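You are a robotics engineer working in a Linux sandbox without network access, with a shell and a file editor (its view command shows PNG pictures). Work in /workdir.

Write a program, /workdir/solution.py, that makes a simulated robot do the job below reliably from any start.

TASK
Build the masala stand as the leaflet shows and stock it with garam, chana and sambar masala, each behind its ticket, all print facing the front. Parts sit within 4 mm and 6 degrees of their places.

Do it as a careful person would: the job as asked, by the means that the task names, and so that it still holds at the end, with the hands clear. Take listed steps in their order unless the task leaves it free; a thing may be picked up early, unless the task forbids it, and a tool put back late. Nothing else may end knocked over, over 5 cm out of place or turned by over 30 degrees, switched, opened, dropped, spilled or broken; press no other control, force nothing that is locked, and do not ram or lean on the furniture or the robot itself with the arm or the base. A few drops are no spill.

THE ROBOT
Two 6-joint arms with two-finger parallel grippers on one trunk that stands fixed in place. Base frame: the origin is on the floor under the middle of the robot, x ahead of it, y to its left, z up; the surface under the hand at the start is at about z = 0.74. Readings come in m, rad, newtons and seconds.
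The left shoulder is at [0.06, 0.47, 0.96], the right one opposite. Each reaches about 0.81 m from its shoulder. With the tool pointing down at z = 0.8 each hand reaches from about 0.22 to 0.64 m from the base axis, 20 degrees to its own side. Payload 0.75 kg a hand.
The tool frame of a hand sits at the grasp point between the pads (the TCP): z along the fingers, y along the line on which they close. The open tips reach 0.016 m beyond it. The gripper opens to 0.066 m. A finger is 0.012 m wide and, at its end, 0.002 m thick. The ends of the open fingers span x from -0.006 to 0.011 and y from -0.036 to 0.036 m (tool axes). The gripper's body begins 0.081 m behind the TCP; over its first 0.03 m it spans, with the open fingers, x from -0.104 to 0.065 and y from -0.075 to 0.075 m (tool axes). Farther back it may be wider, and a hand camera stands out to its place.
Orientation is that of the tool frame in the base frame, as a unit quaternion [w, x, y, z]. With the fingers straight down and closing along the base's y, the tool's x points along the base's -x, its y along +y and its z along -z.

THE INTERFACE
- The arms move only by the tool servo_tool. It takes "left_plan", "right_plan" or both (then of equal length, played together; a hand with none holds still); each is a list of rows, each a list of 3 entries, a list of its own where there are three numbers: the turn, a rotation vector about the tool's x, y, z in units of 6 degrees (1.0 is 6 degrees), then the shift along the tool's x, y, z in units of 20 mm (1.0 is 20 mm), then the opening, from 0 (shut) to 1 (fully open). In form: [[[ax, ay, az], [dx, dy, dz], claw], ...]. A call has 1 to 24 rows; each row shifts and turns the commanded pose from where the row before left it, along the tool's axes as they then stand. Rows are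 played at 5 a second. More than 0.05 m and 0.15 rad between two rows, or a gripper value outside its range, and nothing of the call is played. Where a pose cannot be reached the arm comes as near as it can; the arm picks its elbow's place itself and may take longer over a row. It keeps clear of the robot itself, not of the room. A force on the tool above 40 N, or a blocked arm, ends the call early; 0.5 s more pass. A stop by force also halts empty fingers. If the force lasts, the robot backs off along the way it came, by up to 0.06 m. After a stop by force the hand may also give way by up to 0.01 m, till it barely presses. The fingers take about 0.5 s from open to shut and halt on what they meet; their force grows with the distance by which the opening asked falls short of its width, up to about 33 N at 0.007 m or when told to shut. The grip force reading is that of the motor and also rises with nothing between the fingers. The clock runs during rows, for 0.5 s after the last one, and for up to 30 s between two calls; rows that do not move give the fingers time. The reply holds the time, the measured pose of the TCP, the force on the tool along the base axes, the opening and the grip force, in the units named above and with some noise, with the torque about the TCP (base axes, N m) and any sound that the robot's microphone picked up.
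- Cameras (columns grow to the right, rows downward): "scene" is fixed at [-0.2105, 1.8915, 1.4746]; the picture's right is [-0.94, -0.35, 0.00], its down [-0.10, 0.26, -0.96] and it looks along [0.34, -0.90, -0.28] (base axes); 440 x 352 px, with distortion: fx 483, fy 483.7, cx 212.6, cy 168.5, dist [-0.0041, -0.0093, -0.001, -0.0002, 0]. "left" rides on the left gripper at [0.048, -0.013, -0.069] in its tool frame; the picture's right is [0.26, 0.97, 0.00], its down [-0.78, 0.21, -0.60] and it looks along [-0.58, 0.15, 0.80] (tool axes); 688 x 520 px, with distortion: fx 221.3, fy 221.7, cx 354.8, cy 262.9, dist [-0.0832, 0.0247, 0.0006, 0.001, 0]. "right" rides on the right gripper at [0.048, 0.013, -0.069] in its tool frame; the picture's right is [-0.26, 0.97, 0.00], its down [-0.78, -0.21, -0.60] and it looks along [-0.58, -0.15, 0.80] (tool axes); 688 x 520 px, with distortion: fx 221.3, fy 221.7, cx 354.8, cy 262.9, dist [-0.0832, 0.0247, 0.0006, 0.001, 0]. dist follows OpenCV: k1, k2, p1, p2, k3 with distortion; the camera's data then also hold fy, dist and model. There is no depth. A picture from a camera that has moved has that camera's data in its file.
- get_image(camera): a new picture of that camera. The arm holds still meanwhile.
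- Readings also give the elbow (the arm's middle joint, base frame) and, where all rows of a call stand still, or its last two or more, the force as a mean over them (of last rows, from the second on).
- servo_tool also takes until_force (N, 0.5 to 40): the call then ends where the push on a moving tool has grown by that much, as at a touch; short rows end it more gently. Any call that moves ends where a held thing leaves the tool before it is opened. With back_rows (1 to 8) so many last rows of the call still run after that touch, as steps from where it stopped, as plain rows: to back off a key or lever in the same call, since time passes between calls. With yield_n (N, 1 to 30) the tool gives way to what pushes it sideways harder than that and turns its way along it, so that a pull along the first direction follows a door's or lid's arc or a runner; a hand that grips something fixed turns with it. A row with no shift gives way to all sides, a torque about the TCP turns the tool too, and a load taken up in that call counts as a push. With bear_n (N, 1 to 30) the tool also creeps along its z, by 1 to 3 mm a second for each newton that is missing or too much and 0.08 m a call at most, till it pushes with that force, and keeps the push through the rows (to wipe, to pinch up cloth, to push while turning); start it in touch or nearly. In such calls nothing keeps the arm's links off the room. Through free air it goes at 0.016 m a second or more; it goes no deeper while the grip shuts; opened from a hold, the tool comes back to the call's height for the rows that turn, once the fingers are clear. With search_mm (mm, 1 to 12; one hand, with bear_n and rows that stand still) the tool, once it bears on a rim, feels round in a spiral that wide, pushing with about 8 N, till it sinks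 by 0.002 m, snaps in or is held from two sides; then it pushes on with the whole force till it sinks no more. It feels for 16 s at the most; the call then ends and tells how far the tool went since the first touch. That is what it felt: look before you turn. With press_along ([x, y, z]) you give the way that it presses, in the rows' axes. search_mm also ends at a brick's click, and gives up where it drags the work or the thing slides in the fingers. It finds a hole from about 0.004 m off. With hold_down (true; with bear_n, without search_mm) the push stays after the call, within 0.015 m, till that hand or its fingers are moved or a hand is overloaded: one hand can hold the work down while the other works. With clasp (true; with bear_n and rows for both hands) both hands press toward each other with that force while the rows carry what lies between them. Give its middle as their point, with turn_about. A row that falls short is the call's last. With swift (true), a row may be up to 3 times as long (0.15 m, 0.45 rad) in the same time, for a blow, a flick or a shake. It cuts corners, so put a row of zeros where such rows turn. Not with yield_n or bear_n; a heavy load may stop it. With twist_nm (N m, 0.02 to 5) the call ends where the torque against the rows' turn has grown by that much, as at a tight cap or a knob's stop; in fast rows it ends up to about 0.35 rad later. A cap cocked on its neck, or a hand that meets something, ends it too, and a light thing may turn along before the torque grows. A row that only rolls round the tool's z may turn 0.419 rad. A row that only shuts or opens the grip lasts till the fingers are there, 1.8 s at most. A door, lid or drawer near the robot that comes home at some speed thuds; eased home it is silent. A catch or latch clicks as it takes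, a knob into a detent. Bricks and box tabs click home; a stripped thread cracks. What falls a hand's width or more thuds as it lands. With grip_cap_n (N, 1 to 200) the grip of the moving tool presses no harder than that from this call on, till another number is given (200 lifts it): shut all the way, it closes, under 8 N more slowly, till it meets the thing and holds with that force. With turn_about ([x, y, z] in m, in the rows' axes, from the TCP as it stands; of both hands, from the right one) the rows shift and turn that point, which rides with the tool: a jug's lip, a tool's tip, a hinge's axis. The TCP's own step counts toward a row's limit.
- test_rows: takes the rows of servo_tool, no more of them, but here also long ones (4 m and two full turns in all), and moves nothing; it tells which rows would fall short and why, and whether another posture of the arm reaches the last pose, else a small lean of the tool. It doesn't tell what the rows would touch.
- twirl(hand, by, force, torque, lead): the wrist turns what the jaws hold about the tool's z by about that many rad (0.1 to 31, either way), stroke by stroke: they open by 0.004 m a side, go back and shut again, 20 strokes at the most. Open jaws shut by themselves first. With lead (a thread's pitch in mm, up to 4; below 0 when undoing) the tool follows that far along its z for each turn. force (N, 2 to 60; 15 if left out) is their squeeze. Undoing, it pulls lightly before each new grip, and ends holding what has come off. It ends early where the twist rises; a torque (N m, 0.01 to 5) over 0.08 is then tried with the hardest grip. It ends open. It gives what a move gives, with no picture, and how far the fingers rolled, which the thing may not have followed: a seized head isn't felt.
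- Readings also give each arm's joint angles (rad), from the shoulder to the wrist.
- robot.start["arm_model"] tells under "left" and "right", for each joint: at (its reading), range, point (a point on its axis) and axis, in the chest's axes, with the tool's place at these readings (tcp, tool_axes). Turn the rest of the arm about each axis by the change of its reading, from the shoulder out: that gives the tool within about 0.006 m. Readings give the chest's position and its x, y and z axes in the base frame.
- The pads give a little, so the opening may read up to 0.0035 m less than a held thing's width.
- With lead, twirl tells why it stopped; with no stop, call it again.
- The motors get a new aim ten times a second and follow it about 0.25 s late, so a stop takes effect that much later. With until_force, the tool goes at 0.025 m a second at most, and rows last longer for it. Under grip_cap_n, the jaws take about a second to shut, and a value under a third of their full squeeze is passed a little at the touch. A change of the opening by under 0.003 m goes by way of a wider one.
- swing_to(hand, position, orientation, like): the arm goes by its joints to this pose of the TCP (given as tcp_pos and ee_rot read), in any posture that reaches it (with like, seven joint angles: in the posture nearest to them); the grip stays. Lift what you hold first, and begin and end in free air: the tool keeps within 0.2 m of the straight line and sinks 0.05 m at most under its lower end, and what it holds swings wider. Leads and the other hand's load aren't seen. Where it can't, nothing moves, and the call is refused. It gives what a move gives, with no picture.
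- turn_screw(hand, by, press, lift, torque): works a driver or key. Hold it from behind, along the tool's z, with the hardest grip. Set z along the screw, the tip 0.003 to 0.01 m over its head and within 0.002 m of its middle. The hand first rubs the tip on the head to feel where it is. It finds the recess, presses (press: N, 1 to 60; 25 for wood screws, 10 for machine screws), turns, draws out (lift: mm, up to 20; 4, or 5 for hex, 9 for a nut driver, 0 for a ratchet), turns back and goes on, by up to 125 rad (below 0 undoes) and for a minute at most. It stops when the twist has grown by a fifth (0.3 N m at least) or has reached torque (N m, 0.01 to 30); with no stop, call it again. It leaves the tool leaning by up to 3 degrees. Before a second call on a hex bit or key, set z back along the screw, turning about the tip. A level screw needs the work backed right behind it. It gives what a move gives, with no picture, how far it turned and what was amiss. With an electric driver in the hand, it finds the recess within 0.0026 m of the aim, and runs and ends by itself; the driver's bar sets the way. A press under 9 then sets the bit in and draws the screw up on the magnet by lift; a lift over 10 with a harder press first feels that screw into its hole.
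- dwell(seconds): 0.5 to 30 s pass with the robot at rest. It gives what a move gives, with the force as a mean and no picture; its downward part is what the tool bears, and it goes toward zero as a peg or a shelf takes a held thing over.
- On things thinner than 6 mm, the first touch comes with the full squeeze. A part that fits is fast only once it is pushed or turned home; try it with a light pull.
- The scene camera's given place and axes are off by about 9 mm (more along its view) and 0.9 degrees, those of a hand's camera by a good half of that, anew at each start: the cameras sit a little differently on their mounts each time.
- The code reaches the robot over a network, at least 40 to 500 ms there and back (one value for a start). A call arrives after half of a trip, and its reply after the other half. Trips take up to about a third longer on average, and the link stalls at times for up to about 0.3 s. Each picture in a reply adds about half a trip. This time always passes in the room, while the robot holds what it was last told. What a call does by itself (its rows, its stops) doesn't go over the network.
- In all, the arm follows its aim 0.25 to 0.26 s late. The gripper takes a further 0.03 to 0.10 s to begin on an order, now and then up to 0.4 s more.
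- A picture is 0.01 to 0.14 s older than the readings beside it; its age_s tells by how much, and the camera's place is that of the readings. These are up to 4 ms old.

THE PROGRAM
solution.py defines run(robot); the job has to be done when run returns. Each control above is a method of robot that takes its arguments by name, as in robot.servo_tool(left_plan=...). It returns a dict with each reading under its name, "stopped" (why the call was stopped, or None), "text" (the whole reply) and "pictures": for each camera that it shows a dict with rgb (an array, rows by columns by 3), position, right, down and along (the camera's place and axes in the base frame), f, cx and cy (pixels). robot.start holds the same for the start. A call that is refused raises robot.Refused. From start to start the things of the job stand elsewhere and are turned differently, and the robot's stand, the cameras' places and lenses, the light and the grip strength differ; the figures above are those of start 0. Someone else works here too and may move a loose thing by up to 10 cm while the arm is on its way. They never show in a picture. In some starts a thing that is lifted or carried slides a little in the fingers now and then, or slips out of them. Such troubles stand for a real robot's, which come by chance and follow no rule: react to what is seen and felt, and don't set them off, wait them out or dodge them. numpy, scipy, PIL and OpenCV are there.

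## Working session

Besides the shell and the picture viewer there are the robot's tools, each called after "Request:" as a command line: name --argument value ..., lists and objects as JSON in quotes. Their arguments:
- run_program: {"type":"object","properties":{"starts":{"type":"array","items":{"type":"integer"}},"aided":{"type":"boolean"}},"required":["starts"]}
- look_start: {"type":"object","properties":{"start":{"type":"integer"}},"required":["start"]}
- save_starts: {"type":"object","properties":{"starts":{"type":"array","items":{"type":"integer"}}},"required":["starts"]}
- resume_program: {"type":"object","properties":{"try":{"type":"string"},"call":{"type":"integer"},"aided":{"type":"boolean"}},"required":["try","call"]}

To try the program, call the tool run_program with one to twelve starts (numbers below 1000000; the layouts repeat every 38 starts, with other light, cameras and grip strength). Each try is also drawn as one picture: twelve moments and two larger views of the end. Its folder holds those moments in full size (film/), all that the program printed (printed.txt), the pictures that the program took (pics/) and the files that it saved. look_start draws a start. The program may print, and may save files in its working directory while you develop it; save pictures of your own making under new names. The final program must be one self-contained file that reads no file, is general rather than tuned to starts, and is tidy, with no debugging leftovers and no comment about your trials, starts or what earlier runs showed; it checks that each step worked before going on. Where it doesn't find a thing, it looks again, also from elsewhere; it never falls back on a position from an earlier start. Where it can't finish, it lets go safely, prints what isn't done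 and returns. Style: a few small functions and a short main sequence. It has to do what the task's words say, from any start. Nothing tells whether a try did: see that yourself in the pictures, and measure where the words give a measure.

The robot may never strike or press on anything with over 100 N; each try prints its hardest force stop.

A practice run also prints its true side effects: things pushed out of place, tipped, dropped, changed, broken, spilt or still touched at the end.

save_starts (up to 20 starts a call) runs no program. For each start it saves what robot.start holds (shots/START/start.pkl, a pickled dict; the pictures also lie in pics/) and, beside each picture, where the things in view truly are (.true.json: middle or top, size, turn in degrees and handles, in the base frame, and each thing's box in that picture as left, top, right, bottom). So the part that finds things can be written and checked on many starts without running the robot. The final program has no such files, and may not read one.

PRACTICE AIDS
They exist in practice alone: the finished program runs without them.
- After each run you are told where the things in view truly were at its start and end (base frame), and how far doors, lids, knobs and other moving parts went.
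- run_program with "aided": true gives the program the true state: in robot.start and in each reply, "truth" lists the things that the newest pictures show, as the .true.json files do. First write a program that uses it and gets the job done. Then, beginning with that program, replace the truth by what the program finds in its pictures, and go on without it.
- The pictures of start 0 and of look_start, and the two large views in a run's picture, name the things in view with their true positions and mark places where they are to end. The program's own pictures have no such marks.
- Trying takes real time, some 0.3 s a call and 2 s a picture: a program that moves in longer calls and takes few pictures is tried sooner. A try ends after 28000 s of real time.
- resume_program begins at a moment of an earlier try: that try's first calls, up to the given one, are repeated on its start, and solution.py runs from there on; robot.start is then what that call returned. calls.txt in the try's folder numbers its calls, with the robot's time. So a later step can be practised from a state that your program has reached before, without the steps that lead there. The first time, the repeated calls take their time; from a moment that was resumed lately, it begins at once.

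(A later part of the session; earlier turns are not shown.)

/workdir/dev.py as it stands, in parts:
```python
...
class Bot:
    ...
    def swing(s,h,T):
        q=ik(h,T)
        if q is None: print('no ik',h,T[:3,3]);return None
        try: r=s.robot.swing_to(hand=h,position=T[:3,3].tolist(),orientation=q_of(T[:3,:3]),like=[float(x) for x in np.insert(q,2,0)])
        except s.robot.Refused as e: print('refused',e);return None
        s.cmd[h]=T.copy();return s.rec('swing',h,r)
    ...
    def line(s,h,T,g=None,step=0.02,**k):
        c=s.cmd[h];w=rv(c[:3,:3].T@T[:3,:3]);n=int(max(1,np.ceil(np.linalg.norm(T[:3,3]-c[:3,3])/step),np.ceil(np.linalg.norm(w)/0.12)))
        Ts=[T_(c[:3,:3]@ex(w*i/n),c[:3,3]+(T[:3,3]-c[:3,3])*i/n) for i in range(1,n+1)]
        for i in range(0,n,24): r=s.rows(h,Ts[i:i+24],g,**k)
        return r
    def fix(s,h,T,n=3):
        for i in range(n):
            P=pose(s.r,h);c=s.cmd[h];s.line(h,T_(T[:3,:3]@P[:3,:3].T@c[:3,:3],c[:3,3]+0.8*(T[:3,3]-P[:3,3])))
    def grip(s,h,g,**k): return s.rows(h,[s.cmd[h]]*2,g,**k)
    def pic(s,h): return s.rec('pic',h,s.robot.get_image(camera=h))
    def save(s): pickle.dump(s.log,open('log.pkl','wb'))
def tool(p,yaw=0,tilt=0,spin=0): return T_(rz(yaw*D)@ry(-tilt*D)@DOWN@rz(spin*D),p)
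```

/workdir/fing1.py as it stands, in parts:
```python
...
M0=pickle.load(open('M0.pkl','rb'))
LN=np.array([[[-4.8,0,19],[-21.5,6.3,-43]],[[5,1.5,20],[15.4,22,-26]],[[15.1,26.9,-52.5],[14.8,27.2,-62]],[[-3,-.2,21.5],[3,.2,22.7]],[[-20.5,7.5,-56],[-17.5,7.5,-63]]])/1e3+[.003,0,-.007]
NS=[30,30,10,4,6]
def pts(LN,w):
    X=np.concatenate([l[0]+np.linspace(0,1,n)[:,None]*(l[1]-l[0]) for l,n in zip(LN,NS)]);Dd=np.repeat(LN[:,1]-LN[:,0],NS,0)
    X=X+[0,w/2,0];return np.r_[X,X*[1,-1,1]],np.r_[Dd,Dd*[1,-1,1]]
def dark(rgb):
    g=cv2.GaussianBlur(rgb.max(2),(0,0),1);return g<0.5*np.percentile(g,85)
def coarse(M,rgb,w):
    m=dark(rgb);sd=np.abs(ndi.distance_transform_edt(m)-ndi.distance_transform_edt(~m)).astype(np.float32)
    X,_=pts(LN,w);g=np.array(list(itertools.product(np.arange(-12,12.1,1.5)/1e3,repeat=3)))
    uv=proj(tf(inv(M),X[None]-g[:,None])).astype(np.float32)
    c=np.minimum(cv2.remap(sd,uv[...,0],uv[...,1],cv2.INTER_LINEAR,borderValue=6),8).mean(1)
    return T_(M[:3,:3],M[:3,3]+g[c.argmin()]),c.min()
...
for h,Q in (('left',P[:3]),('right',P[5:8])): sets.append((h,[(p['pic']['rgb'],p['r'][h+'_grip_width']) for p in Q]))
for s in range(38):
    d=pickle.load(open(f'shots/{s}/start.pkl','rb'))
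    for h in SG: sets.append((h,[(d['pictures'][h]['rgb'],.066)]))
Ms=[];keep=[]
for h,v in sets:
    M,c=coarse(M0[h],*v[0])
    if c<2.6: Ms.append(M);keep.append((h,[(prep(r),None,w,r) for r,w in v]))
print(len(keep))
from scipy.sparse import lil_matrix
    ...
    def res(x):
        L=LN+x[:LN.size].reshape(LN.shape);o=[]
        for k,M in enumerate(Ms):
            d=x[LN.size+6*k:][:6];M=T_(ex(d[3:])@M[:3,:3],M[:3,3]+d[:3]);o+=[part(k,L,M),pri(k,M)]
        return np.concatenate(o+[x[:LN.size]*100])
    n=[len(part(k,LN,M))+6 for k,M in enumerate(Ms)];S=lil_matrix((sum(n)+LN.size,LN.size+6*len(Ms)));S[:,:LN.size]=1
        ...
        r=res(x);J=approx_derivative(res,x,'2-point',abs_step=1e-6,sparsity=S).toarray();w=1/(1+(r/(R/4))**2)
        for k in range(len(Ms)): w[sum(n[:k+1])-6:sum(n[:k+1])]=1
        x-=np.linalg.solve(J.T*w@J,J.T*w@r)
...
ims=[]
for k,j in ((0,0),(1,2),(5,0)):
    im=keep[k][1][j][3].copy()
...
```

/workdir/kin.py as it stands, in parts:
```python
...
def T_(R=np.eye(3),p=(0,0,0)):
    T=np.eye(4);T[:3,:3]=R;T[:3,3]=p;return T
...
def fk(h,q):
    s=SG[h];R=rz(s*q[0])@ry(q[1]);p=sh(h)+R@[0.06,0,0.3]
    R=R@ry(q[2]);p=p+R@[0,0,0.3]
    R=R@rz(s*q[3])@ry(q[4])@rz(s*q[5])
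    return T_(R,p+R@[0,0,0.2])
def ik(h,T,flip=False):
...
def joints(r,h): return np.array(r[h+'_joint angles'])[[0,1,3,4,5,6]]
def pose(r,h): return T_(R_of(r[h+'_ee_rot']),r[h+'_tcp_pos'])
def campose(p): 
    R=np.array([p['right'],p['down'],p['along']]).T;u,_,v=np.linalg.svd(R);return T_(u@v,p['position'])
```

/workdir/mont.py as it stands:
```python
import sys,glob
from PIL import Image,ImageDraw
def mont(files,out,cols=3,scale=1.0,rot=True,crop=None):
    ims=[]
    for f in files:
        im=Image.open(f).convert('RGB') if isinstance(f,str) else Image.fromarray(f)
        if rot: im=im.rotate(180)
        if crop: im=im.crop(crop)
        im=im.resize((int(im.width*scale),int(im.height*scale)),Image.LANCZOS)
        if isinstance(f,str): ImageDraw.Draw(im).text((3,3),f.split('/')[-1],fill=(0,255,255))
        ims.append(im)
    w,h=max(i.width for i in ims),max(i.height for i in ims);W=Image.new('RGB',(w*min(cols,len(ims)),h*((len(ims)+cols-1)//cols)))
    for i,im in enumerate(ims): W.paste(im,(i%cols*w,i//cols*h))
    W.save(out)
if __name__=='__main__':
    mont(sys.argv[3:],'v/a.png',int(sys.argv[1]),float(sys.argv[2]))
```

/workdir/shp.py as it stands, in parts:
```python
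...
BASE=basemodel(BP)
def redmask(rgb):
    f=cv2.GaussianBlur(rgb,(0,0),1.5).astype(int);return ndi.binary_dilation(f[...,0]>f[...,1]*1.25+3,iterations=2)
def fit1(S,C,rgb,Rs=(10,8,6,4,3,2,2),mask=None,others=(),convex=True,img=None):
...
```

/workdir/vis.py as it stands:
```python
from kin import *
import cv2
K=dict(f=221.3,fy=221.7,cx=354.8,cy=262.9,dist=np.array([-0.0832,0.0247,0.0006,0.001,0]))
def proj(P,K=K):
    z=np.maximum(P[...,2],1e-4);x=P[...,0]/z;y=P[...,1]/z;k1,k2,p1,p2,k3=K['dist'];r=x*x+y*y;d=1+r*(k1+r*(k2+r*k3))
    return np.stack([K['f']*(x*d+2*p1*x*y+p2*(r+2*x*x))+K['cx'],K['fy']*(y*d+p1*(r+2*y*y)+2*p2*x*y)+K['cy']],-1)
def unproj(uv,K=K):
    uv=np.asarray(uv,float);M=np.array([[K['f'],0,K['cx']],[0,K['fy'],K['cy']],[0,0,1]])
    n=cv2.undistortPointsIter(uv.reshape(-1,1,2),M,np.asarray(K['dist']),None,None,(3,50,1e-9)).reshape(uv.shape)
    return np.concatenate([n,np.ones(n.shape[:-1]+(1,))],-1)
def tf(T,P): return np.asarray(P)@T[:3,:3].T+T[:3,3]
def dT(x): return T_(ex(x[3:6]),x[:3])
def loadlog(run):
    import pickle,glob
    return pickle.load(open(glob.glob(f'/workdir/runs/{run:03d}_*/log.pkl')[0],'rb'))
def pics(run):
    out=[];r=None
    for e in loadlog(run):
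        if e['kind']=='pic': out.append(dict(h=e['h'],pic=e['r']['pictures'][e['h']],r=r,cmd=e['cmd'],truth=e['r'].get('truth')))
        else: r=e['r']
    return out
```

View /workdir/v/a.png

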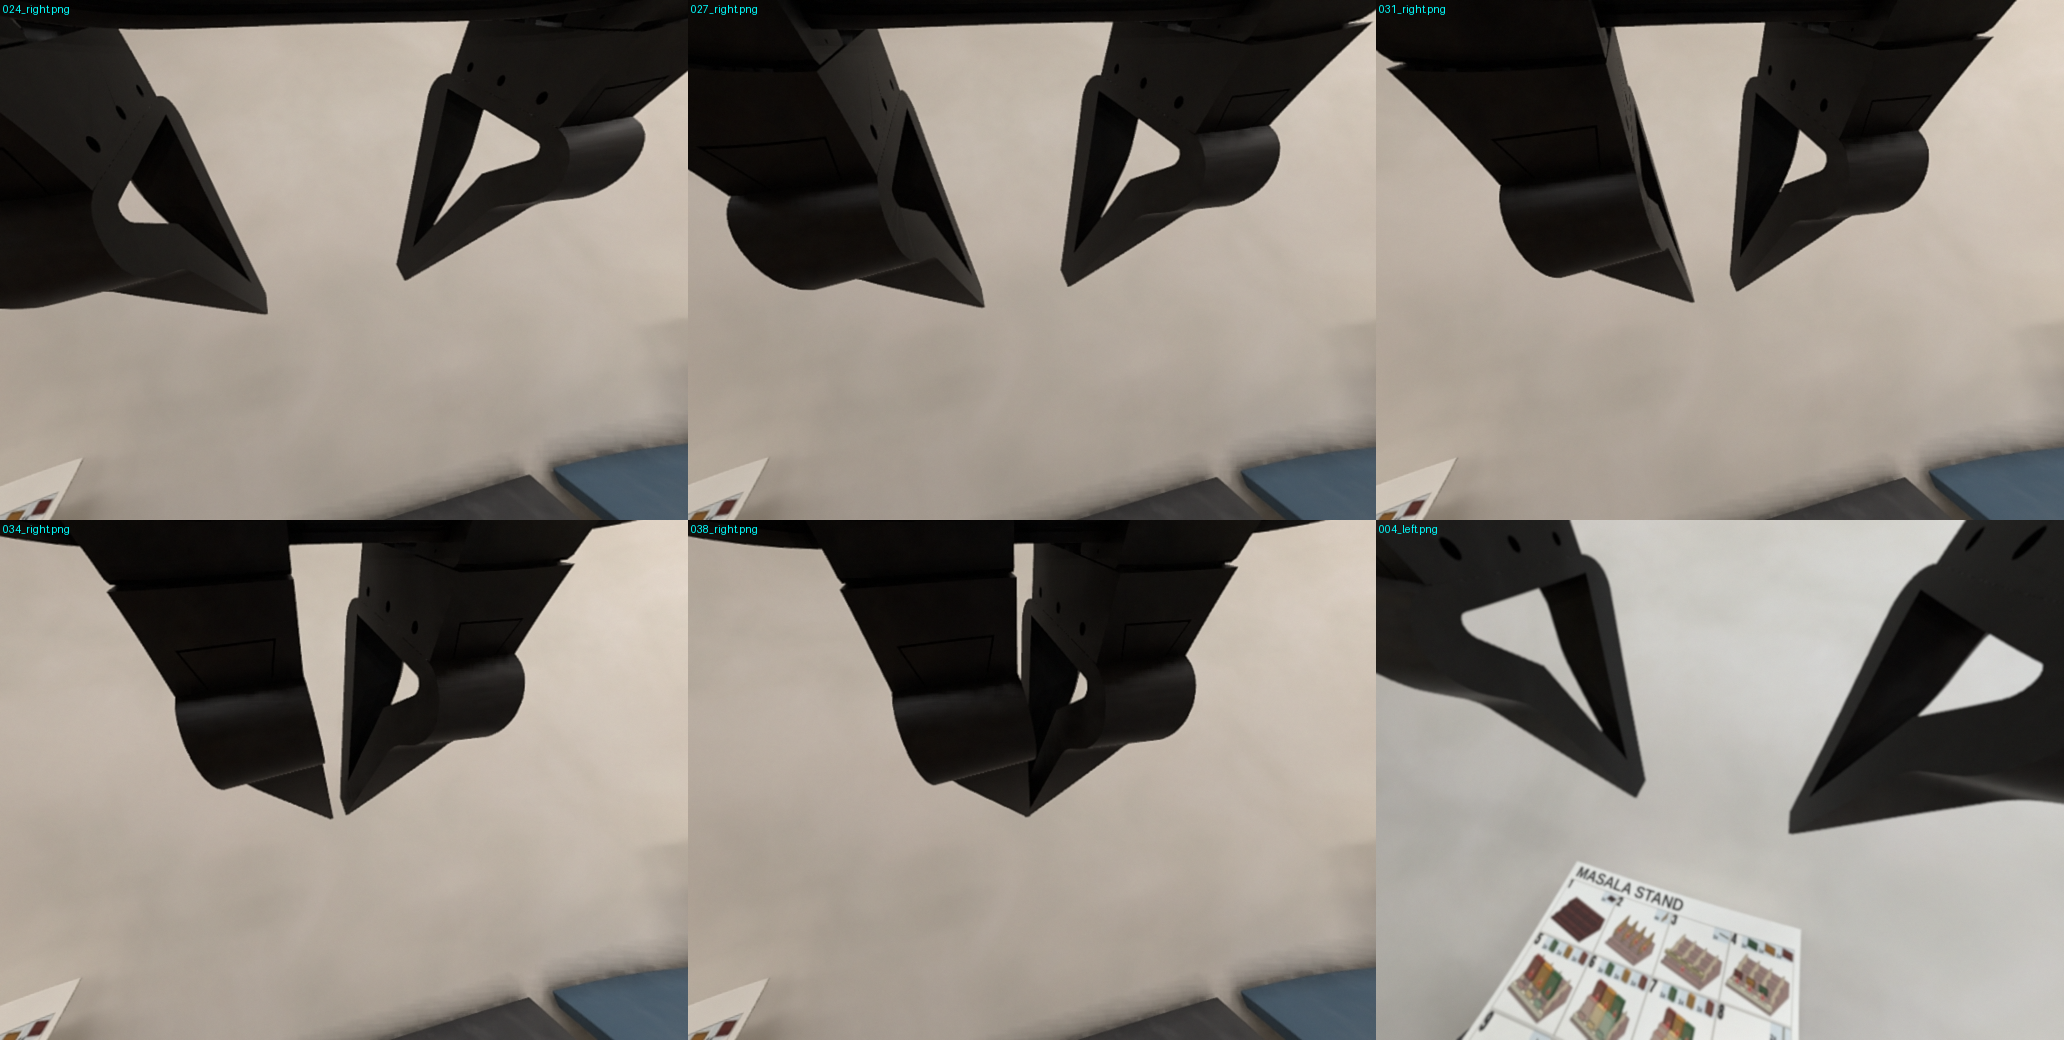

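```bash
cd /workdir; python3 - <<'E'
s=open('fing1.py').read()
s=s.replace("X,_=pts(LN,w);g=","X,_=pts(LN,w);X=X[np.tile(np.repeat([1,1,0,1,1],NS),2)>0];g=").replace("if c<2.6:","cs.append(round(float(c),1))\n    if c<2.5 or len(v)>1:").replace("Ms=[];keep=[]","Ms=[];keep=[];cs=[]").replace("print(len(keep))","print(len(keep),cs)")
s=s.replace("return g<0.5*np.percentile(g,85)","return g<0.4*np.percentile(g,85)")
open('fing1.py','w').write(s)
E
python3 fing1.py && cp v/a.png v/c.png
```

```text
5 [2.5, 2.3, 3.3, 4.2, 2.2, 4.3, 2.8, 2.8, 2.6, 3.8, 3.1, 2.6, 4.2, 2.9, 3.2, 2.9, 3.5, 3.5, 3.3, 4.0, 5.1, 3.0, 3.7, 4.3, 3.0, 3.4, 2.9, 3.8, 3.4, 2.7, 3.7, 2.8, 3.1, 3.2, 4.0, 2.4, 3.7, 3.8, 3.8, 3.5, 3.8, 2.8, 4.8, 3.9, 3.4, 2.9, 3.2, 3.8, 3.3, 3.5, 2.7, 3.3, 3.6, 4.5, 3.2, 4.4, 3.0, 2.5, 3.0, 3.5, 2.8, 2.3, 2.8, 3.3, 3.1, 3.3, 3.4, 3.6, 3.2, 2.8, 3.7, 3.6, 3.8, 4.4, 2.9, 3.4, 3.7, 2.8]
6 0.24205412729663592
4 0.18784179882564556
3 0.1563946169936589
2 0.12548006640138823
2 0.1371607688427301
[[[-7.03, 0.58, 13.15], [-24.32, 5.4, -34.93]], [[4.0, 1.35, 19.46], [14.37, 23.72, -31.69]], [[13.82, 29.06, -62.17], [8.33, 31.6, -75.31]], [[-6.8, 0.59, 13.13], [-5.64, 0.1, 17.33]], [[-22.53, 7.83, -60.15], [-22.66, 7.91, -73.16]]]
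mean [ 0.1  0.8  0.2 -2.6  0.1 -1.3] std [2.1 4.1 3.9 5.9 4.4 3.9] max [ 4.   6.6  6.1 12.5  8.2  7.9] 
 [[ -2.3   0.7   5.2 -12.5  -4.9  -0.4]
 [ -0.    2.5  -6.1   1.6   8.2   0.6]]
left [ 0.8 -3.   2.9 -8.7 -2.3 -1.5]
right [-0.5  3.2 -1.7  1.4  1.6 -1.2]Traceback (most recent call last):
  File "/workdir/fing1.py", line 61, in <module>
    im=keep[k][1][j][3].copy()
       ~~~~^^^
IndexError: list index out of range
```

```bash
cd /workdir; python3 - <<'E'
s=open('fing1.py').read()
s=s.replace("""LN=np.array([[[-4.8,0,19],[-21.5,6.3,-43]],[[5,1.5,20],[15.4,22,-26]],[[15.1,26.9,-52.5],[14.8,27.2,-62]],[[-3,-.2,21.5],[3,.2,22.7]],[[-20.5,7.5,-56],[-17.5,7.5,-63]]])/1e3+[.003,0,-.007]
NS=[30,30,10,4,6]""","""LN=np.array([[[-4.9,0,19],[-22.5,6,-40]],[[5,1.5,20],[15.4,22,-26]],[[15.1,26.9,-52.5],[14.8,27.2,-62]],[[-2.5,-.2,21.6],[2.5,.2,22.6]],[[-21.5,7.5,-56],[-21.5,7.5,-66]]])/1e3+[0,0,-.007]
NS=[30,30,8,4,8]""")
s=s.replace("return np.concatenate(o+[x[:LN.size]*100])","dd=LN[:,1]-LN[:,0];dd/=np.linalg.norm(dd,axis=1)[:,None];dl=x[:LN.size].reshape(LN.shape);dl=dl+100*(dl*dd[:,None]).sum(2)[...,None]*dd[:,None];return np.concatenate(o+[dl.ravel()*300])")
s=s.replace("        for k in range(len(Ms)): w[","        w[-LN.size:]=1\n        for k in range(len(Ms)): w[")
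s=s.replace("for s in range(38):\n","import sys\nif len(sys.argv)>1: LN=pickle.load(open('fing.pkl','rb'))[0]\nfor s in range(38*(len(sys.argv)>1)):\n").replace("((0,0),(1,2),(5,0))","((0,0),(1,2),(-1,0))").replace("P[:3]","P[:4]").replace("P[5:8]","P[5:9]").replace("c<2.5","c<2.8")
open('fing1.py','w').write(s)
E
python3 fing1.py && python3 fing1.py all
```

```text
2 [2.4, 2.0]
6 0.2699335010181403
4 0.22412466122375158
3 0.21150584484554025
2 0.19807490351903323
2 0.2012391144109375
[[[-4.03, 0.45, 11.86], [-24.84, 6.27, -46.24]], [[6.9, 2.28, 13.77], [16.27, 22.8, -32.46]], [[14.72, 28.68, -59.32], [13.87, 29.12, -68.86]], [[-2.1, 0.07, 14.62], [3.05, 0.15, 14.99]], [[-20.06, 7.86, -62.91], [-20.16, 7.93, -73.11]]]
mean [ 1.4  1.6 -3.7 -5.5 -0.5  0.2] std [1.1 0.9 5.6 7.3 6.9 0.6] max [ 2.5  2.5  9.3 12.8  7.4  0.8] 
 [[  0.3   0.7   1.9 -12.8  -7.4  -0.4]
 [  2.5   2.5  -9.3   1.8   6.3   0.8]]
left [  0.3   0.7   1.9 -12.8  -7.4  -0.4]
right [ 2.5  2.5 -9.3  1.8  6.3  0.8]
38 [1.8, 1.8, 2.8, 3.4, 1.8, 3.9, 2.4, 2.5, 2.3, 3.2, 2.7, 2.3, 3.8, 2.1, 2.8, 2.4, 2.7, 2.8, 2.9, 3.5, 4.7, 2.8, 3.3, 3.7, 2.8, 2.5, 2.1, 3.1, 2.9, 2.2, 3.1, 2.3, 2.7, 2.2, 3.4, 2.2, 3.2, 3.7, 2.9, 3.3, 3.4, 2.2, 4.6, 3.6, 3.0, 2.4, 2.5, 2.2, 2.7, 2.8, 2.5, 3.3, 3.2, 4.1, 2.9, 4.0, 1.9, 2.0, 2.6, 3.2, 2.6, 2.0, 2.5, 2.1, 2.4, 3.2, 3.3, 3.0, 3.0, 2.0, 3.6, 3.3, 3.4, 3.2, 2.5, 2.7, 3.3, 2.1]
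6 0.1453980041368116
4 0.12531752964423026
3 0.1206707342863455
2 0.11885453645750851
2 0.11842579949193194
[[[-7.01, 0.82, 12.96], [-27.67, 6.54, -45.2]], [[5.98, 3.99, 14.34], [15.22, 24.29, -32.01]], [[12.96, 28.61, -59.14], [11.58, 29.3, -68.62]], [[-2.37, 0.12, 18.73], [2.8, 0.23, 18.99]], [[-22.03, 7.92, -62.9], [-21.97, 7.89, -73.1]]]
mean [ 0.   0.8  0.  -1.   0.  -0.1] std [3.4 3.4 4.4 5.4 5.3 5.1] max [ 9.4  7.2  9.9 13.3 12.4 12.1] 
 [[ -1.6   0.7   5.8 -12.5  -3.   -0.3]
 [  0.6   2.5  -5.4   1.6  10.1   0.5]]
left [-1.3 -0.8  1.6 -2.7 -0.6 -1.4]
right [ 1.3  2.4 -1.6  0.8  0.6  1.2]
```

View /workdir/v/a.png

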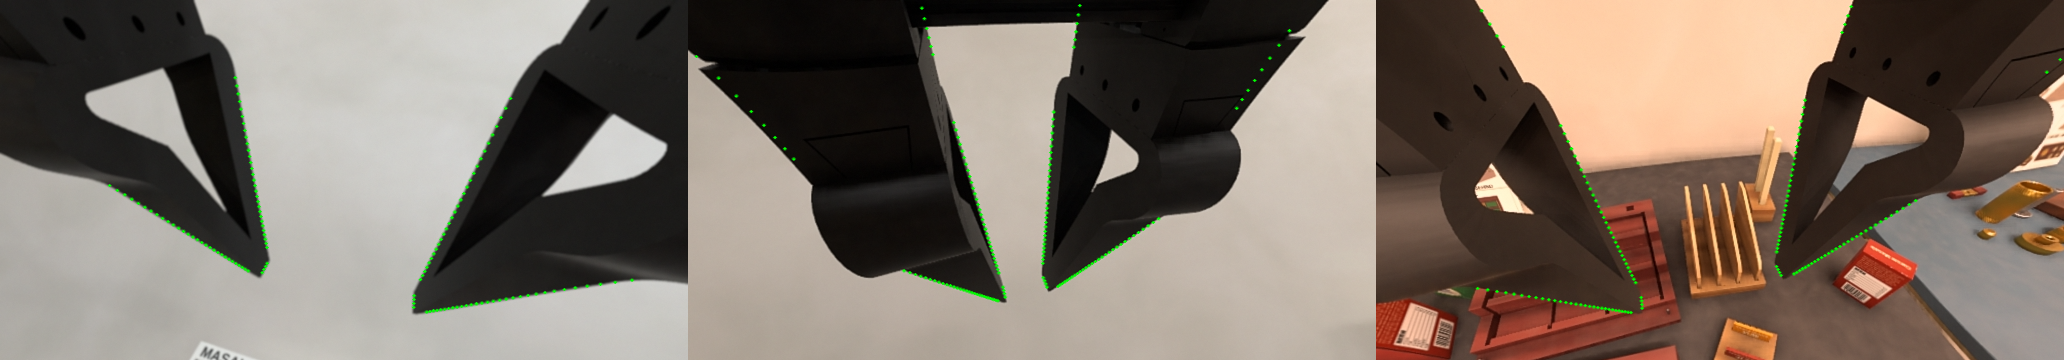

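```bash
cd /workdir
cat > cal.py <<'E'
from shp import *
from scipy.optimize import least_squares
import pickle
np.set_printoptions(precision=1,suppress=True,linewidth=200)
P=pics(5);B=T_(rz(-90*D),[.504,-.009,.74]);_,Cs=pickle.load(open('base5c.pkl','rb'));M0=pickle.load(open('M0.pkl','rb'));Mf=dict(zip(('left','right'),pickle.load(open('fing.pkl','rb'))[1]))
def grav(h,q):
    s=SG[h];R=rz(s*q[0]);a=R[:,1];R=R@ry(q[1]);p1=R@[.06,0,.3];R=R@ry(q[2]);p2=p1+R@[0,0,.3];a3=s*R[:,2];R=R@rz(s*q[3]);a4=R[:,1];R=R@ry(q[4]);z=R[:,2]
    g=np.array([0,0,-9.8]);m=[(p1*.6,.8),((p1+p2)/2,.7),(p2+.08*z,.9)]
    t=lambda p,ax,ms:sum(np.cross(c-p,g*k)@ax for c,k in ms)
    return np.array([0,t(0*p1,a,m),t(p1,a,m[1:]),t(p2,a3,m[2:]),t(p2,a4,m[2:]),0])
def model(h,q,x): return fk(h,q+x[:6]+np.r_[0,x[6:10],0]*grav(h,q))@dT(x[10:16])@Mf[h]
def qof(p): return ik(p['h'],campose(p['pic'])@inv(M0[p['h']]))
data=[(qof(P[i]),B@inv(Cs[i])) for i in range(9)]
def fit(h,data,pr):
    def res(x):
        o=[]
        for q,C in data:
            E=inv(model(h,q,x)@inv(Mf[h]))@dT(x[16:22])@C@inv(Mf[h]);o+=list(E[:3,3]/.0005)+list(rv(E[:3,:3])/.001)
        return np.r_[o,x/pr]
    s=least_squares(res,np.zeros(22),x_scale=.01);return s.x,s.fun[:-22].reshape(-1,6)*[.5,.5,.5,1,1,1]
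for name,pr in (('offs',np.r_[[.05]*6,[1e-6]*4,[.001]*3,[.002]*3,[.003,.003,1e-5,1e-6,1e-6,.005]]),('offs+grav',np.r_[[.05]*6,[.01,.01,.05,.05],[.001]*3,[.002]*3,[.003,.003,1e-5,1e-6,1e-6,.005]]),('free tool',np.r_[[.05]*6,[.01,.01,.05,.05],[.01]*3,[.05]*3,[.003,.003,1e-5,1e-6,1e-6,.005]])):
    x,r=fit('right',data,pr);print(name,x*1e3,'\n  rms',np.sqrt((r**2).mean(0)))
for p in P[9:12]:
    C,m,n=fit1(BASE,inv(model('right',qof(p),x))@B,p['pic']['rgb'],mask=redmask(p['pic']['rgb']));E=inv(model('right',qof(p),x)@inv(Mf['right']))@dT(x[16:])@B@inv(C)@inv(Mf['right']);print(m,n,E[:3,3]*1e3,rv(E[:3,:3])*1e3)
for p in P[:4]: print((qof(p)-joints(p['r'],'right'))*1e3,(ik('right',pose(p['r'],'right'))-joints(p['r'],'right'))*1e3)
pickle.dump(x,open('cal15r.pkl','wb'))
E
python3 cal.py
```

```text
offs [ 15.8   1.   -4.7   7.  -60.7 -52.7   0.    0.    0.   -0.    2.   -0.2  -3.    0.1   1.7  -0.1   5.7   5.6  -0.   -0.   -0.    8.2] 
  rms [0.6 0.5 0.3 0.4 1.3 0.9]
offs+grav [ 15.    2.6 -33.6   6.7 -61.1 -53.   -0.7   9.8   5.8 -12.3   2.   -0.2  -2.8  -0.5   0.9  -0.1   5.5   4.8  -0.   -0.   -0.    7.8] 
  rms [0.6 0.5 0.3 0.6 0.8 0.9]
free tool [ 15.6   5.4 -29.2   6.5 -62.  -26.2  -0.5   7.6   0.6 -12.5   2.1  -0.4  -4.1  -0.4   1.6 -26.2   5.5   5.1   0.   -0.   -0.    7.9] 
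  rms [0.5 0.5 0.2 0.6 0.8 0.8]
0.14075247084085823 554 [-0.   0.4 -0.5] [ 1.  -2.3 -0.5]
0.6988369730620844 131 [-3.1 20.4 -9.9] [59.  37.5 50.5]
0.15257598929885136 333 [-0.7  0.2 -0.4] [ 0.1 -1.7  0.4]
[ 0.8  0.2  0.3 -0.5 -0.6  1.6] [-0.3 -1.   2.5 -2.3 -1.1  1.6]
[ 2.7 -2.3  3.6  0.7 -4.9  1.5] [ 1.4 -1.   1.   0.5 -1.1  2. ]
[ 1.6 -1.9  0.7 -1.1 -1.5  3.1] [ 0.6 -0.1 -2.7 -0.8  2.5  1. ]
[ 1.2 -1.7  2.8  0.1 -0.1  1. ] [-0.2 -1.9  2.5  0.6 -0.2  0.6]
```

```bash
cd /workdir
cat > solution.py <<'E'
import sys; sys.path.insert(0,'/workdir')
from dev import *
from vis import dT
x=pickle.load(open('/workdir/cal15r.pkl','rb'))
OFF=np.array([15.8,1,-4.7,7,-60.7,-52.7])/1e3;WB=dT(np.array([5.7,5.6,0,0,0,8.2])/1e3)
def rd(T): return fk('right',ik('right',WB@T)-OFF)
def go(b,T,g=None,n=2):
    T=rd(T);U=T.copy();U[2,3]+=0.012;b.line('right',U,g,step=0.012);b.fix('right',T,n)
def run(robot):
    b=Bot(robot);h='right'
    L=tool([0.43,0.22,1.06],-90,75);b.swing('left',L)
    def show(p,yaw,tilt,g,views,up=0.12):
        G=tool(p,yaw,tilt);U=G.copy();U[2,3]+=up
        b.swing(h,rd(T_(U[:3,:3],[p[0],p[1],1.05])));b.grip(h,g);go(b,U,n=0);V=G.copy();V[2,3]+=0.04;go(b,V);b.pic(h);go(b,G);b.pic(h);b.grip(h,0);b.grip(h,0);b.pic(h)
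        print(p,b.r['right_grip_width'],b.r['right_grasp_force'])
        go(b,U,n=0);b.pic(h);go(b,T_(U[:3,:3],[p[0],p[1],1.08]),n=0)
        for v in views:
            if b.swing(h,rd(v)): b.pic('left');b.pic(h)
        b.swing(h,rd(T_(U[:3,:3],[p[0],p[1],1.08])));go(b,U,n=1);b.pic(h)
        return G
    def drop(p,yaw):
        b.swing(h,rd(tool([p[0],p[1],1.05],yaw,10)));go(b,tool(p,yaw,10),n=0);b.grip(h,.6);go(b,tool([p[0],p[1],1.05],yaw,10),n=0)
    show([.56,-.241,.812],-1,15,.45,[tool([.45,.06,1.09],0,10),tool([.45,.0,1.05],90,80)]);drop([.33,-.5,.83],0)
    show([.464,-.45,.915],-17,15,.6,[tool([.45,.08,1.13],30,10),tool([.45,-.07,1.04],90,80)]);drop([.3,-.42,.93],0)
    show([.381,-.282,.79],7+90,0,.4,[tool([.43,.12,1.07],90,0),tool([.43,.10,1.05],90,80)]);drop([.3,-.38,.8],0)
    show([.284,-.003,.765],5+90,0,.7,[tool([.43,.04,1.07],90,0,90),tool([.43,.06,1.05],90,85,90)]);go(b,tool([.284,-.003,.768],95,0));b.grip(h,.7);go(b,tool([.284,-.003,1.0],95,0),n=0)
    show([.348,0,.80],90,0,.7,[tool([.43,.04,1.09],90,0,90),tool([.43,.0,1.05],90,85,90)]);go(b,tool([.348,0,.803],90,0));b.grip(h,.7);go(b,tool([.348,0,1.0],90,0),n=0)
    b.save()
E
```

```text
(no output)
```

Request:
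run_program --starts '[15]' --aided true

```text
start 15: the program crashed; ended at 23 s after 18 calls; force stops 0; side effects: ms divider0 is still touched; picture: runs/007_start15/film.png
truly, at the start (base frame, m): stepped stand base middle [0.504, -0.009, 0.78], turned -90.0 degrees; lane divider middle [0.547, -0.241, 0.802], turned -91.0 degrees; lane divider middle [0.546, -0.277, 0.802], turned -91.0 degrees; lane divider middle [0.546, -0.313, 0.802], turned -91.0 degrees; lane divider middle [0.546, -0.349, 0.802], turned -91.0 degrees; header post middle [0.416, -0.435, 0.838], turned -107.0 degrees; header post middle [0.464, -0.45, 0.838], turned -107.0 degrees; header sign middle [0.348, 0.0, 0.775], turned -90.0 degrees; ticket rail middle [0.284, -0.003, 0.75], turned -85.0 degrees; price ticket middle [0.342, -0.287, 0.767], turned -83.0 degrees; price ticket middle [0.381, -0.282, 0.767], turned -83.0 degrees; price ticket middle [0.302, -0.292, 0.767], turned -83.0 degrees; organic chana masala box middle [0.293, 0.243, 0.795], turned -105.0 degrees; organic garam masala box middle [0.309, 0.38, 0.795], turned -170.0 degrees; organic sambar masala box middle [0.413, 0.386, 0.795], turned -17.0 degrees; organic garam masala box middle [0.447, 0.219, 0.795], turned -114.0 degrees
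truly, at the end (base frame, m): stepped stand base middle [0.504, -0.009, 0.78], turned -90.0 degrees; lane divider middle [0.553, -0.237, 1.091], turned -92.0 degrees; lane divider middle [0.539, -0.285, 0.802], turned -90.0 degrees; lane divider middle [0.539, -0.317, 0.802], turned -90.0 degrees; lane divider middle [0.539, -0.353, 0.802], turned -90.0 degrees; header post middle [0.416, -0.435, 0.838], turned -107.0 degrees; header post middle [0.464, -0.45, 0.838], turned -107.0 degrees; header sign middle [0.348, 0.0, 0.775], turned -90.0 degrees; ticket rail middle [0.284, -0.003, 0.75], turned -85.0 degrees; price ticket middle [0.342, -0.287, 0.767], turned -83.0 degrees; price ticket middle [0.381, -0.282, 0.767], turned -83.0 degrees; price ticket middle [0.302, -0.292, 0.767], turned -83.0 degrees; organic chana masala box middle [0.293, 0.243, 0.795], turned -105.0 degrees; organic garam masala box middle [0.309, 0.38, 0.795], turned -170.0 degrees; organic sambar masala box middle [0.413, 0.386, 0.795], turned -17.0 degrees; organic garam masala box middle [0.447, 0.219, 0.795], turned -114.0 degrees
[0.56, -0.241, 0.812] 0.0051 32.7
Traceback (most recent call last):
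  File "solution.py", line 23, in run
    show([.56,-.241,.812],-1,15,.45,[tool([.45,.06,1.09],0,10),tool([.45,.0,1.05],90,80)]);drop([.33,-.5,.83],0)
    ~~~~^^^^^^^^^^^^^^^^^^^^^^^^^^^^^^^^^^^^^^^^^^^^^^^^^^^^^^^^^^^^^^^^^^^^^^^^^^^^^^^^^^
  File "solution.py", line 18, in show
    if b.swing(h,rd(v)): b.pic('left');b.pic(h)
                 ~~^^^
  File "solution.py", line 6, in rd
    def rd(T): return fk('right',ik('right',WB@T)-OFF)
                                 ~~~~~~~~~~~~~~~~^~~~
TypeError: unsupported operand type(s) for -: 'NoneType' and 'float'
```

```bash
cd /workdir; python3 mont.py 4 0.75 $(ls runs/007_start15/pics/*right.png | grep -v 000_ | head -4); python3 - <<'E'
s=open('/workdir/solution.py').read()
s=s.replace("def rd(T): return fk('right',ik('right',WB@T)-OFF)","def rd(T):\n    q=ik('right',WB@T)\n    return T if q is None else fk('right',q-OFF)")
s=s.replace("L=tool([0.43,0.22,1.06],-90,75)","L=tool([0.40,0.04,1.04],-90,75)")
s=s.replace("tool([.45,.06,1.09],0,10),tool([.45,.0,1.05],90,80)","tool([.41,-.09,1.07],0,10),tool([.40,-.14,1.03],90,70)")
s=s.replace("tool([.45,.08,1.13],30,10),tool([.45,-.07,1.04],90,80)","tool([.38,-.07,1.12],30,20),tool([.40,-.2,1.04],90,70)")
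s=s.replace("tool([.43,.12,1.07],90,0),tool([.43,.10,1.05],90,80)","tool([.40,-.08,1.03],90,10),tool([.40,-.04,1.03],90,70)")
s=s.replace("tool([.43,.04,1.07],90,0,90),tool([.43,.06,1.05],90,85,90)","tool([.40,-.12,1.02],90,10,-90),tool([.50,-.08,1.02],90,80,-90)")
s=s.replace("tool([.43,.04,1.09],90,0,90),tool([.43,.0,1.05],90,85,90)","tool([.40,-.12,1.05],90,10,-90),tool([.50,-.13,1.02],90,80,-90)")
s=s.replace("-1,15,.45","-1,15,.38").replace("drop([.33,-.5,.83],0)","drop([.3,-.6,.83],0)").replace("drop([.3,-.42,.93],0)","drop([.4,-.55,.93],0)")
open('/workdir/solution.py','w').write(s)
E
```

```text
(no output)
```

View /workdir/v/a.png

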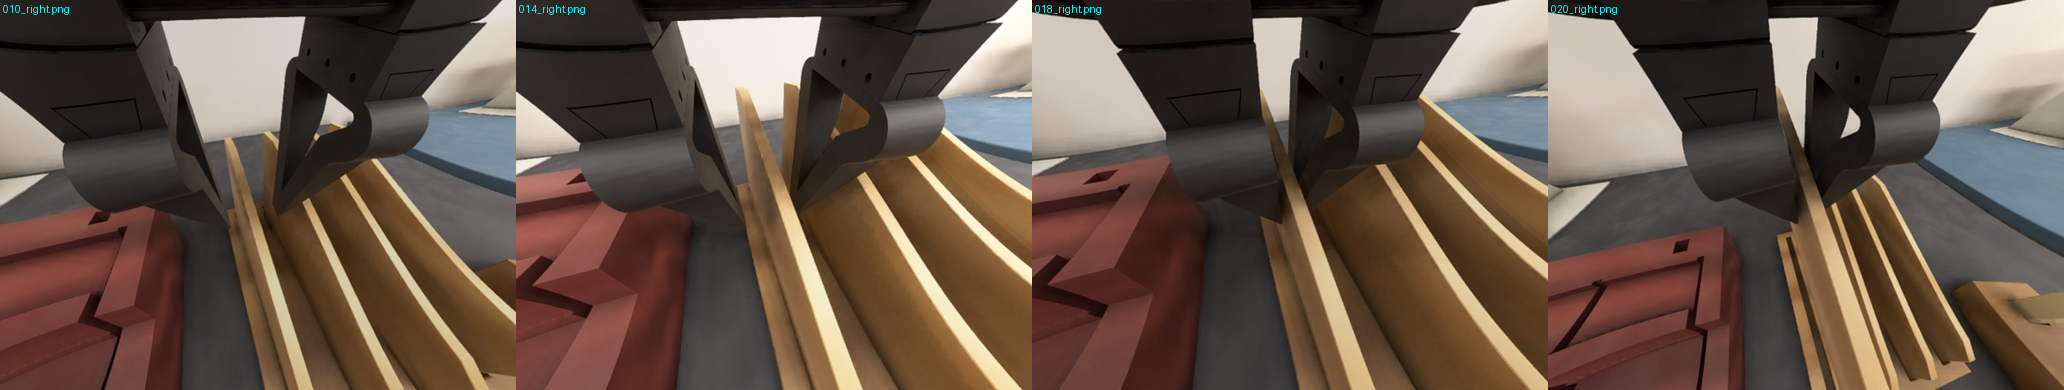

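Request:
run_program --starts '[15]' --aided true

```text
start 15: the program ran to its end; ended at 201 s after 157 calls; force stops 1, the hardest at 40 N; side effects: none; picture: runs/008_start15/film.png
truly, at the start (base frame, m): stepped stand base middle [0.504, -0.009, 0.78], turned -90.0 degrees; lane divider middle [0.547, -0.241, 0.802], turned -91.0 degrees; lane divider middle [0.546, -0.277, 0.802], turned -91.0 degrees; lane divider middle [0.546, -0.313, 0.802], turned -91.0 degrees; lane divider middle [0.546, -0.349, 0.802], turned -91.0 degrees; header post middle [0.416, -0.435, 0.838], turned -107.0 degrees; header post middle [0.464, -0.45, 0.838], turned -107.0 degrees; header sign middle [0.348, 0.0, 0.775], turned -90.0 degrees; ticket rail middle [0.284, -0.003, 0.75], turned -85.0 degrees; price ticket middle [0.342, -0.287, 0.767], turned -83.0 degrees; price ticket middle [0.381, -0.282, 0.767], turned -83.0 degrees; price ticket middle [0.302, -0.292, 0.767], turned -83.0 degrees; organic chana masala box middle [0.293, 0.243, 0.795], turned -105.0 degrees; organic garam masala box middle [0.309, 0.38, 0.795], turned -170.0 degrees; organic sambar masala box middle [0.413, 0.386, 0.795], turned -17.0 degrees; organic garam masala box middle [0.447, 0.219, 0.795], turned -114.0 degrees
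truly, at the end (base frame, m): stepped stand base middle [0.504, -0.009, 0.78], turned -90.0 degrees; lane divider middle [0.267, -0.596, 0.796], turned -89.0 degrees; lane divider middle [0.539, -0.281, 0.802], turned -90.0 degrees; lane divider middle [0.539, -0.317, 0.802], turned -90.0 degrees; lane divider middle [0.539, -0.353, 0.802], turned -90.0 degrees; header post middle [0.41, -0.437, 0.838], turned -107.0 degrees; header post middle [0.481, -0.547, 0.747], turned -89.0 degrees; header sign middle [0.348, 0.0, 0.775], turned -90.0 degrees; ticket rail middle [0.29, -0.065, 0.75], turned -85.0 degrees; price ticket middle [0.328, -0.287, 0.767], turned -79.0 degrees; price ticket middle [0.257, -0.372, 0.77], turned 80.0 degrees; price ticket middle [0.289, -0.294, 0.767], turned -79.0 degrees; organic chana masala box middle [0.293, 0.243, 0.795], turned -105.0 degrees; organic garam masala box middle [0.309, 0.38, 0.795], turned -170.0 degrees; organic sambar masala box middle [0.413, 0.386, 0.795], turned -17.0 degrees; organic garam masala box middle [0.447, 0.219, 0.795], turned -114.0 degrees
[0.56, -0.241, 0.812] 0.0047 33.3
[0.464, -0.45, 0.915] 0.013 33.0
[0.381, -0.282, 0.79] 0.0028 33.2
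[0.284, -0.003, 0.765] 0.0235 33.2
refused it found no way there; nothing moved
no ik right [ 0.284 -0.003  1.08 ]
no ik right [0.348 0.    1.05 ]
[0.348, 0, 0.8] 0.0 20.2
STOP stopped in row 11 (right hand): the force on the tool passed its limit at 40 N (the readings are from after the stop) (hand on the other arm); the commanded pose is now the measured one
no ik right [0.348 0.    1.08 ]
```

```bash
cd /workdir; python3 mont.py 3 1 $(ls runs/008_start15/pics/*left.png | grep -v 000_ | head -9)
```

```text
(no output)
```

View /workdir/v/a.png

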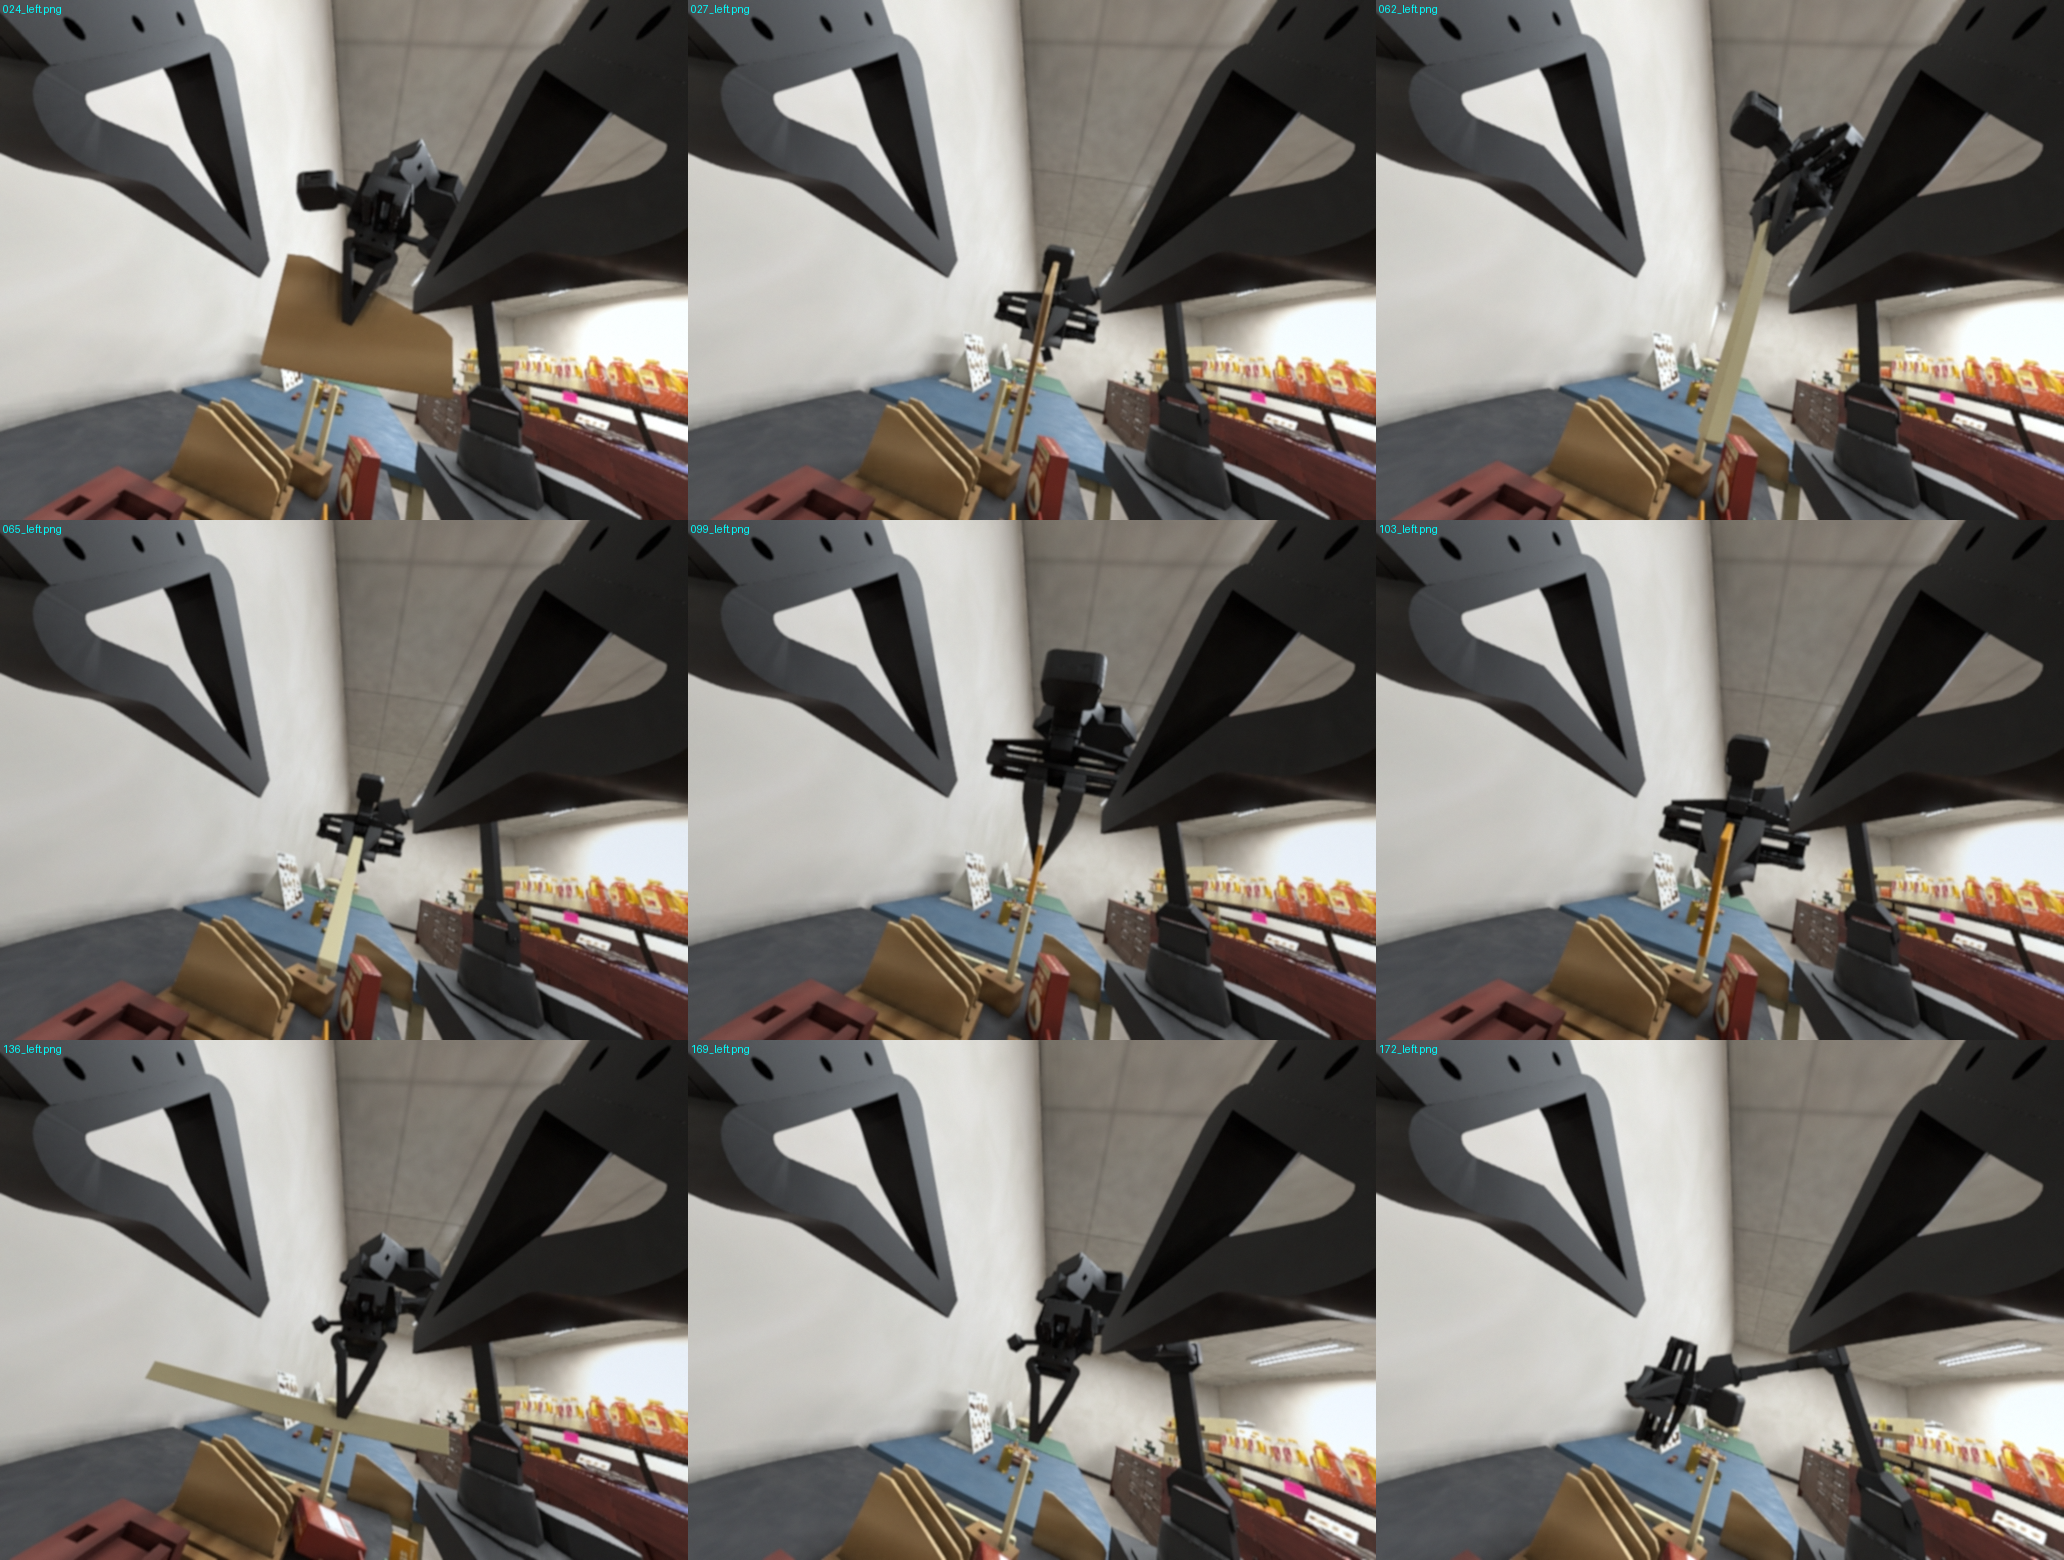

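```bash
cd /workdir; ls runs/008_start15/pics/*right.png | xargs -n1 basename | tr '\n' ' '; python3 - <<'E'
from PIL import Image
from mont import mont
import numpy as np,glob
def cr(f,x,y,r=25): return np.array(Image.open('runs/008_start15/pics/'+f).convert('RGB').rotate(180).crop((x-r,y-r,x+r,y+r)))
ims=[cr('062_left.png',337,428),cr('065_left.png',328,440),cr('024_left.png',445,385),cr('024_left.png',268,355),cr('027_left.png',325,445),cr('103_left.png',325,428)]
mont(ims,'v/a.png',6,6,rot=False)
F=sorted(glob.glob('runs/008_start15/pics/*right.png'))[1:]
mont([F[i] for i in (4,7,10,11,14,17,21,24,25)],'v/b.png',3,.9)
E
```

```text
000_right.png 010_right.png 014_right.png 018_right.png 020_right.png 025_right.png 028_right.png 034_right.png 048_right.png 052_right.png 056_right.png 058_right.png 063_right.png 066_right.png 071_right.png 085_right.png 090_right.png 093_right.png 096_right.png 100_right.png 104_right.png 109_right.png 123_right.png 127_right.png 130_right.png 133_right.png 137_right.png 142_right.png 154_right.png 159_right.png 162_right.png 165_right.png 170_right.png 173_right.png 176_right.png 
```

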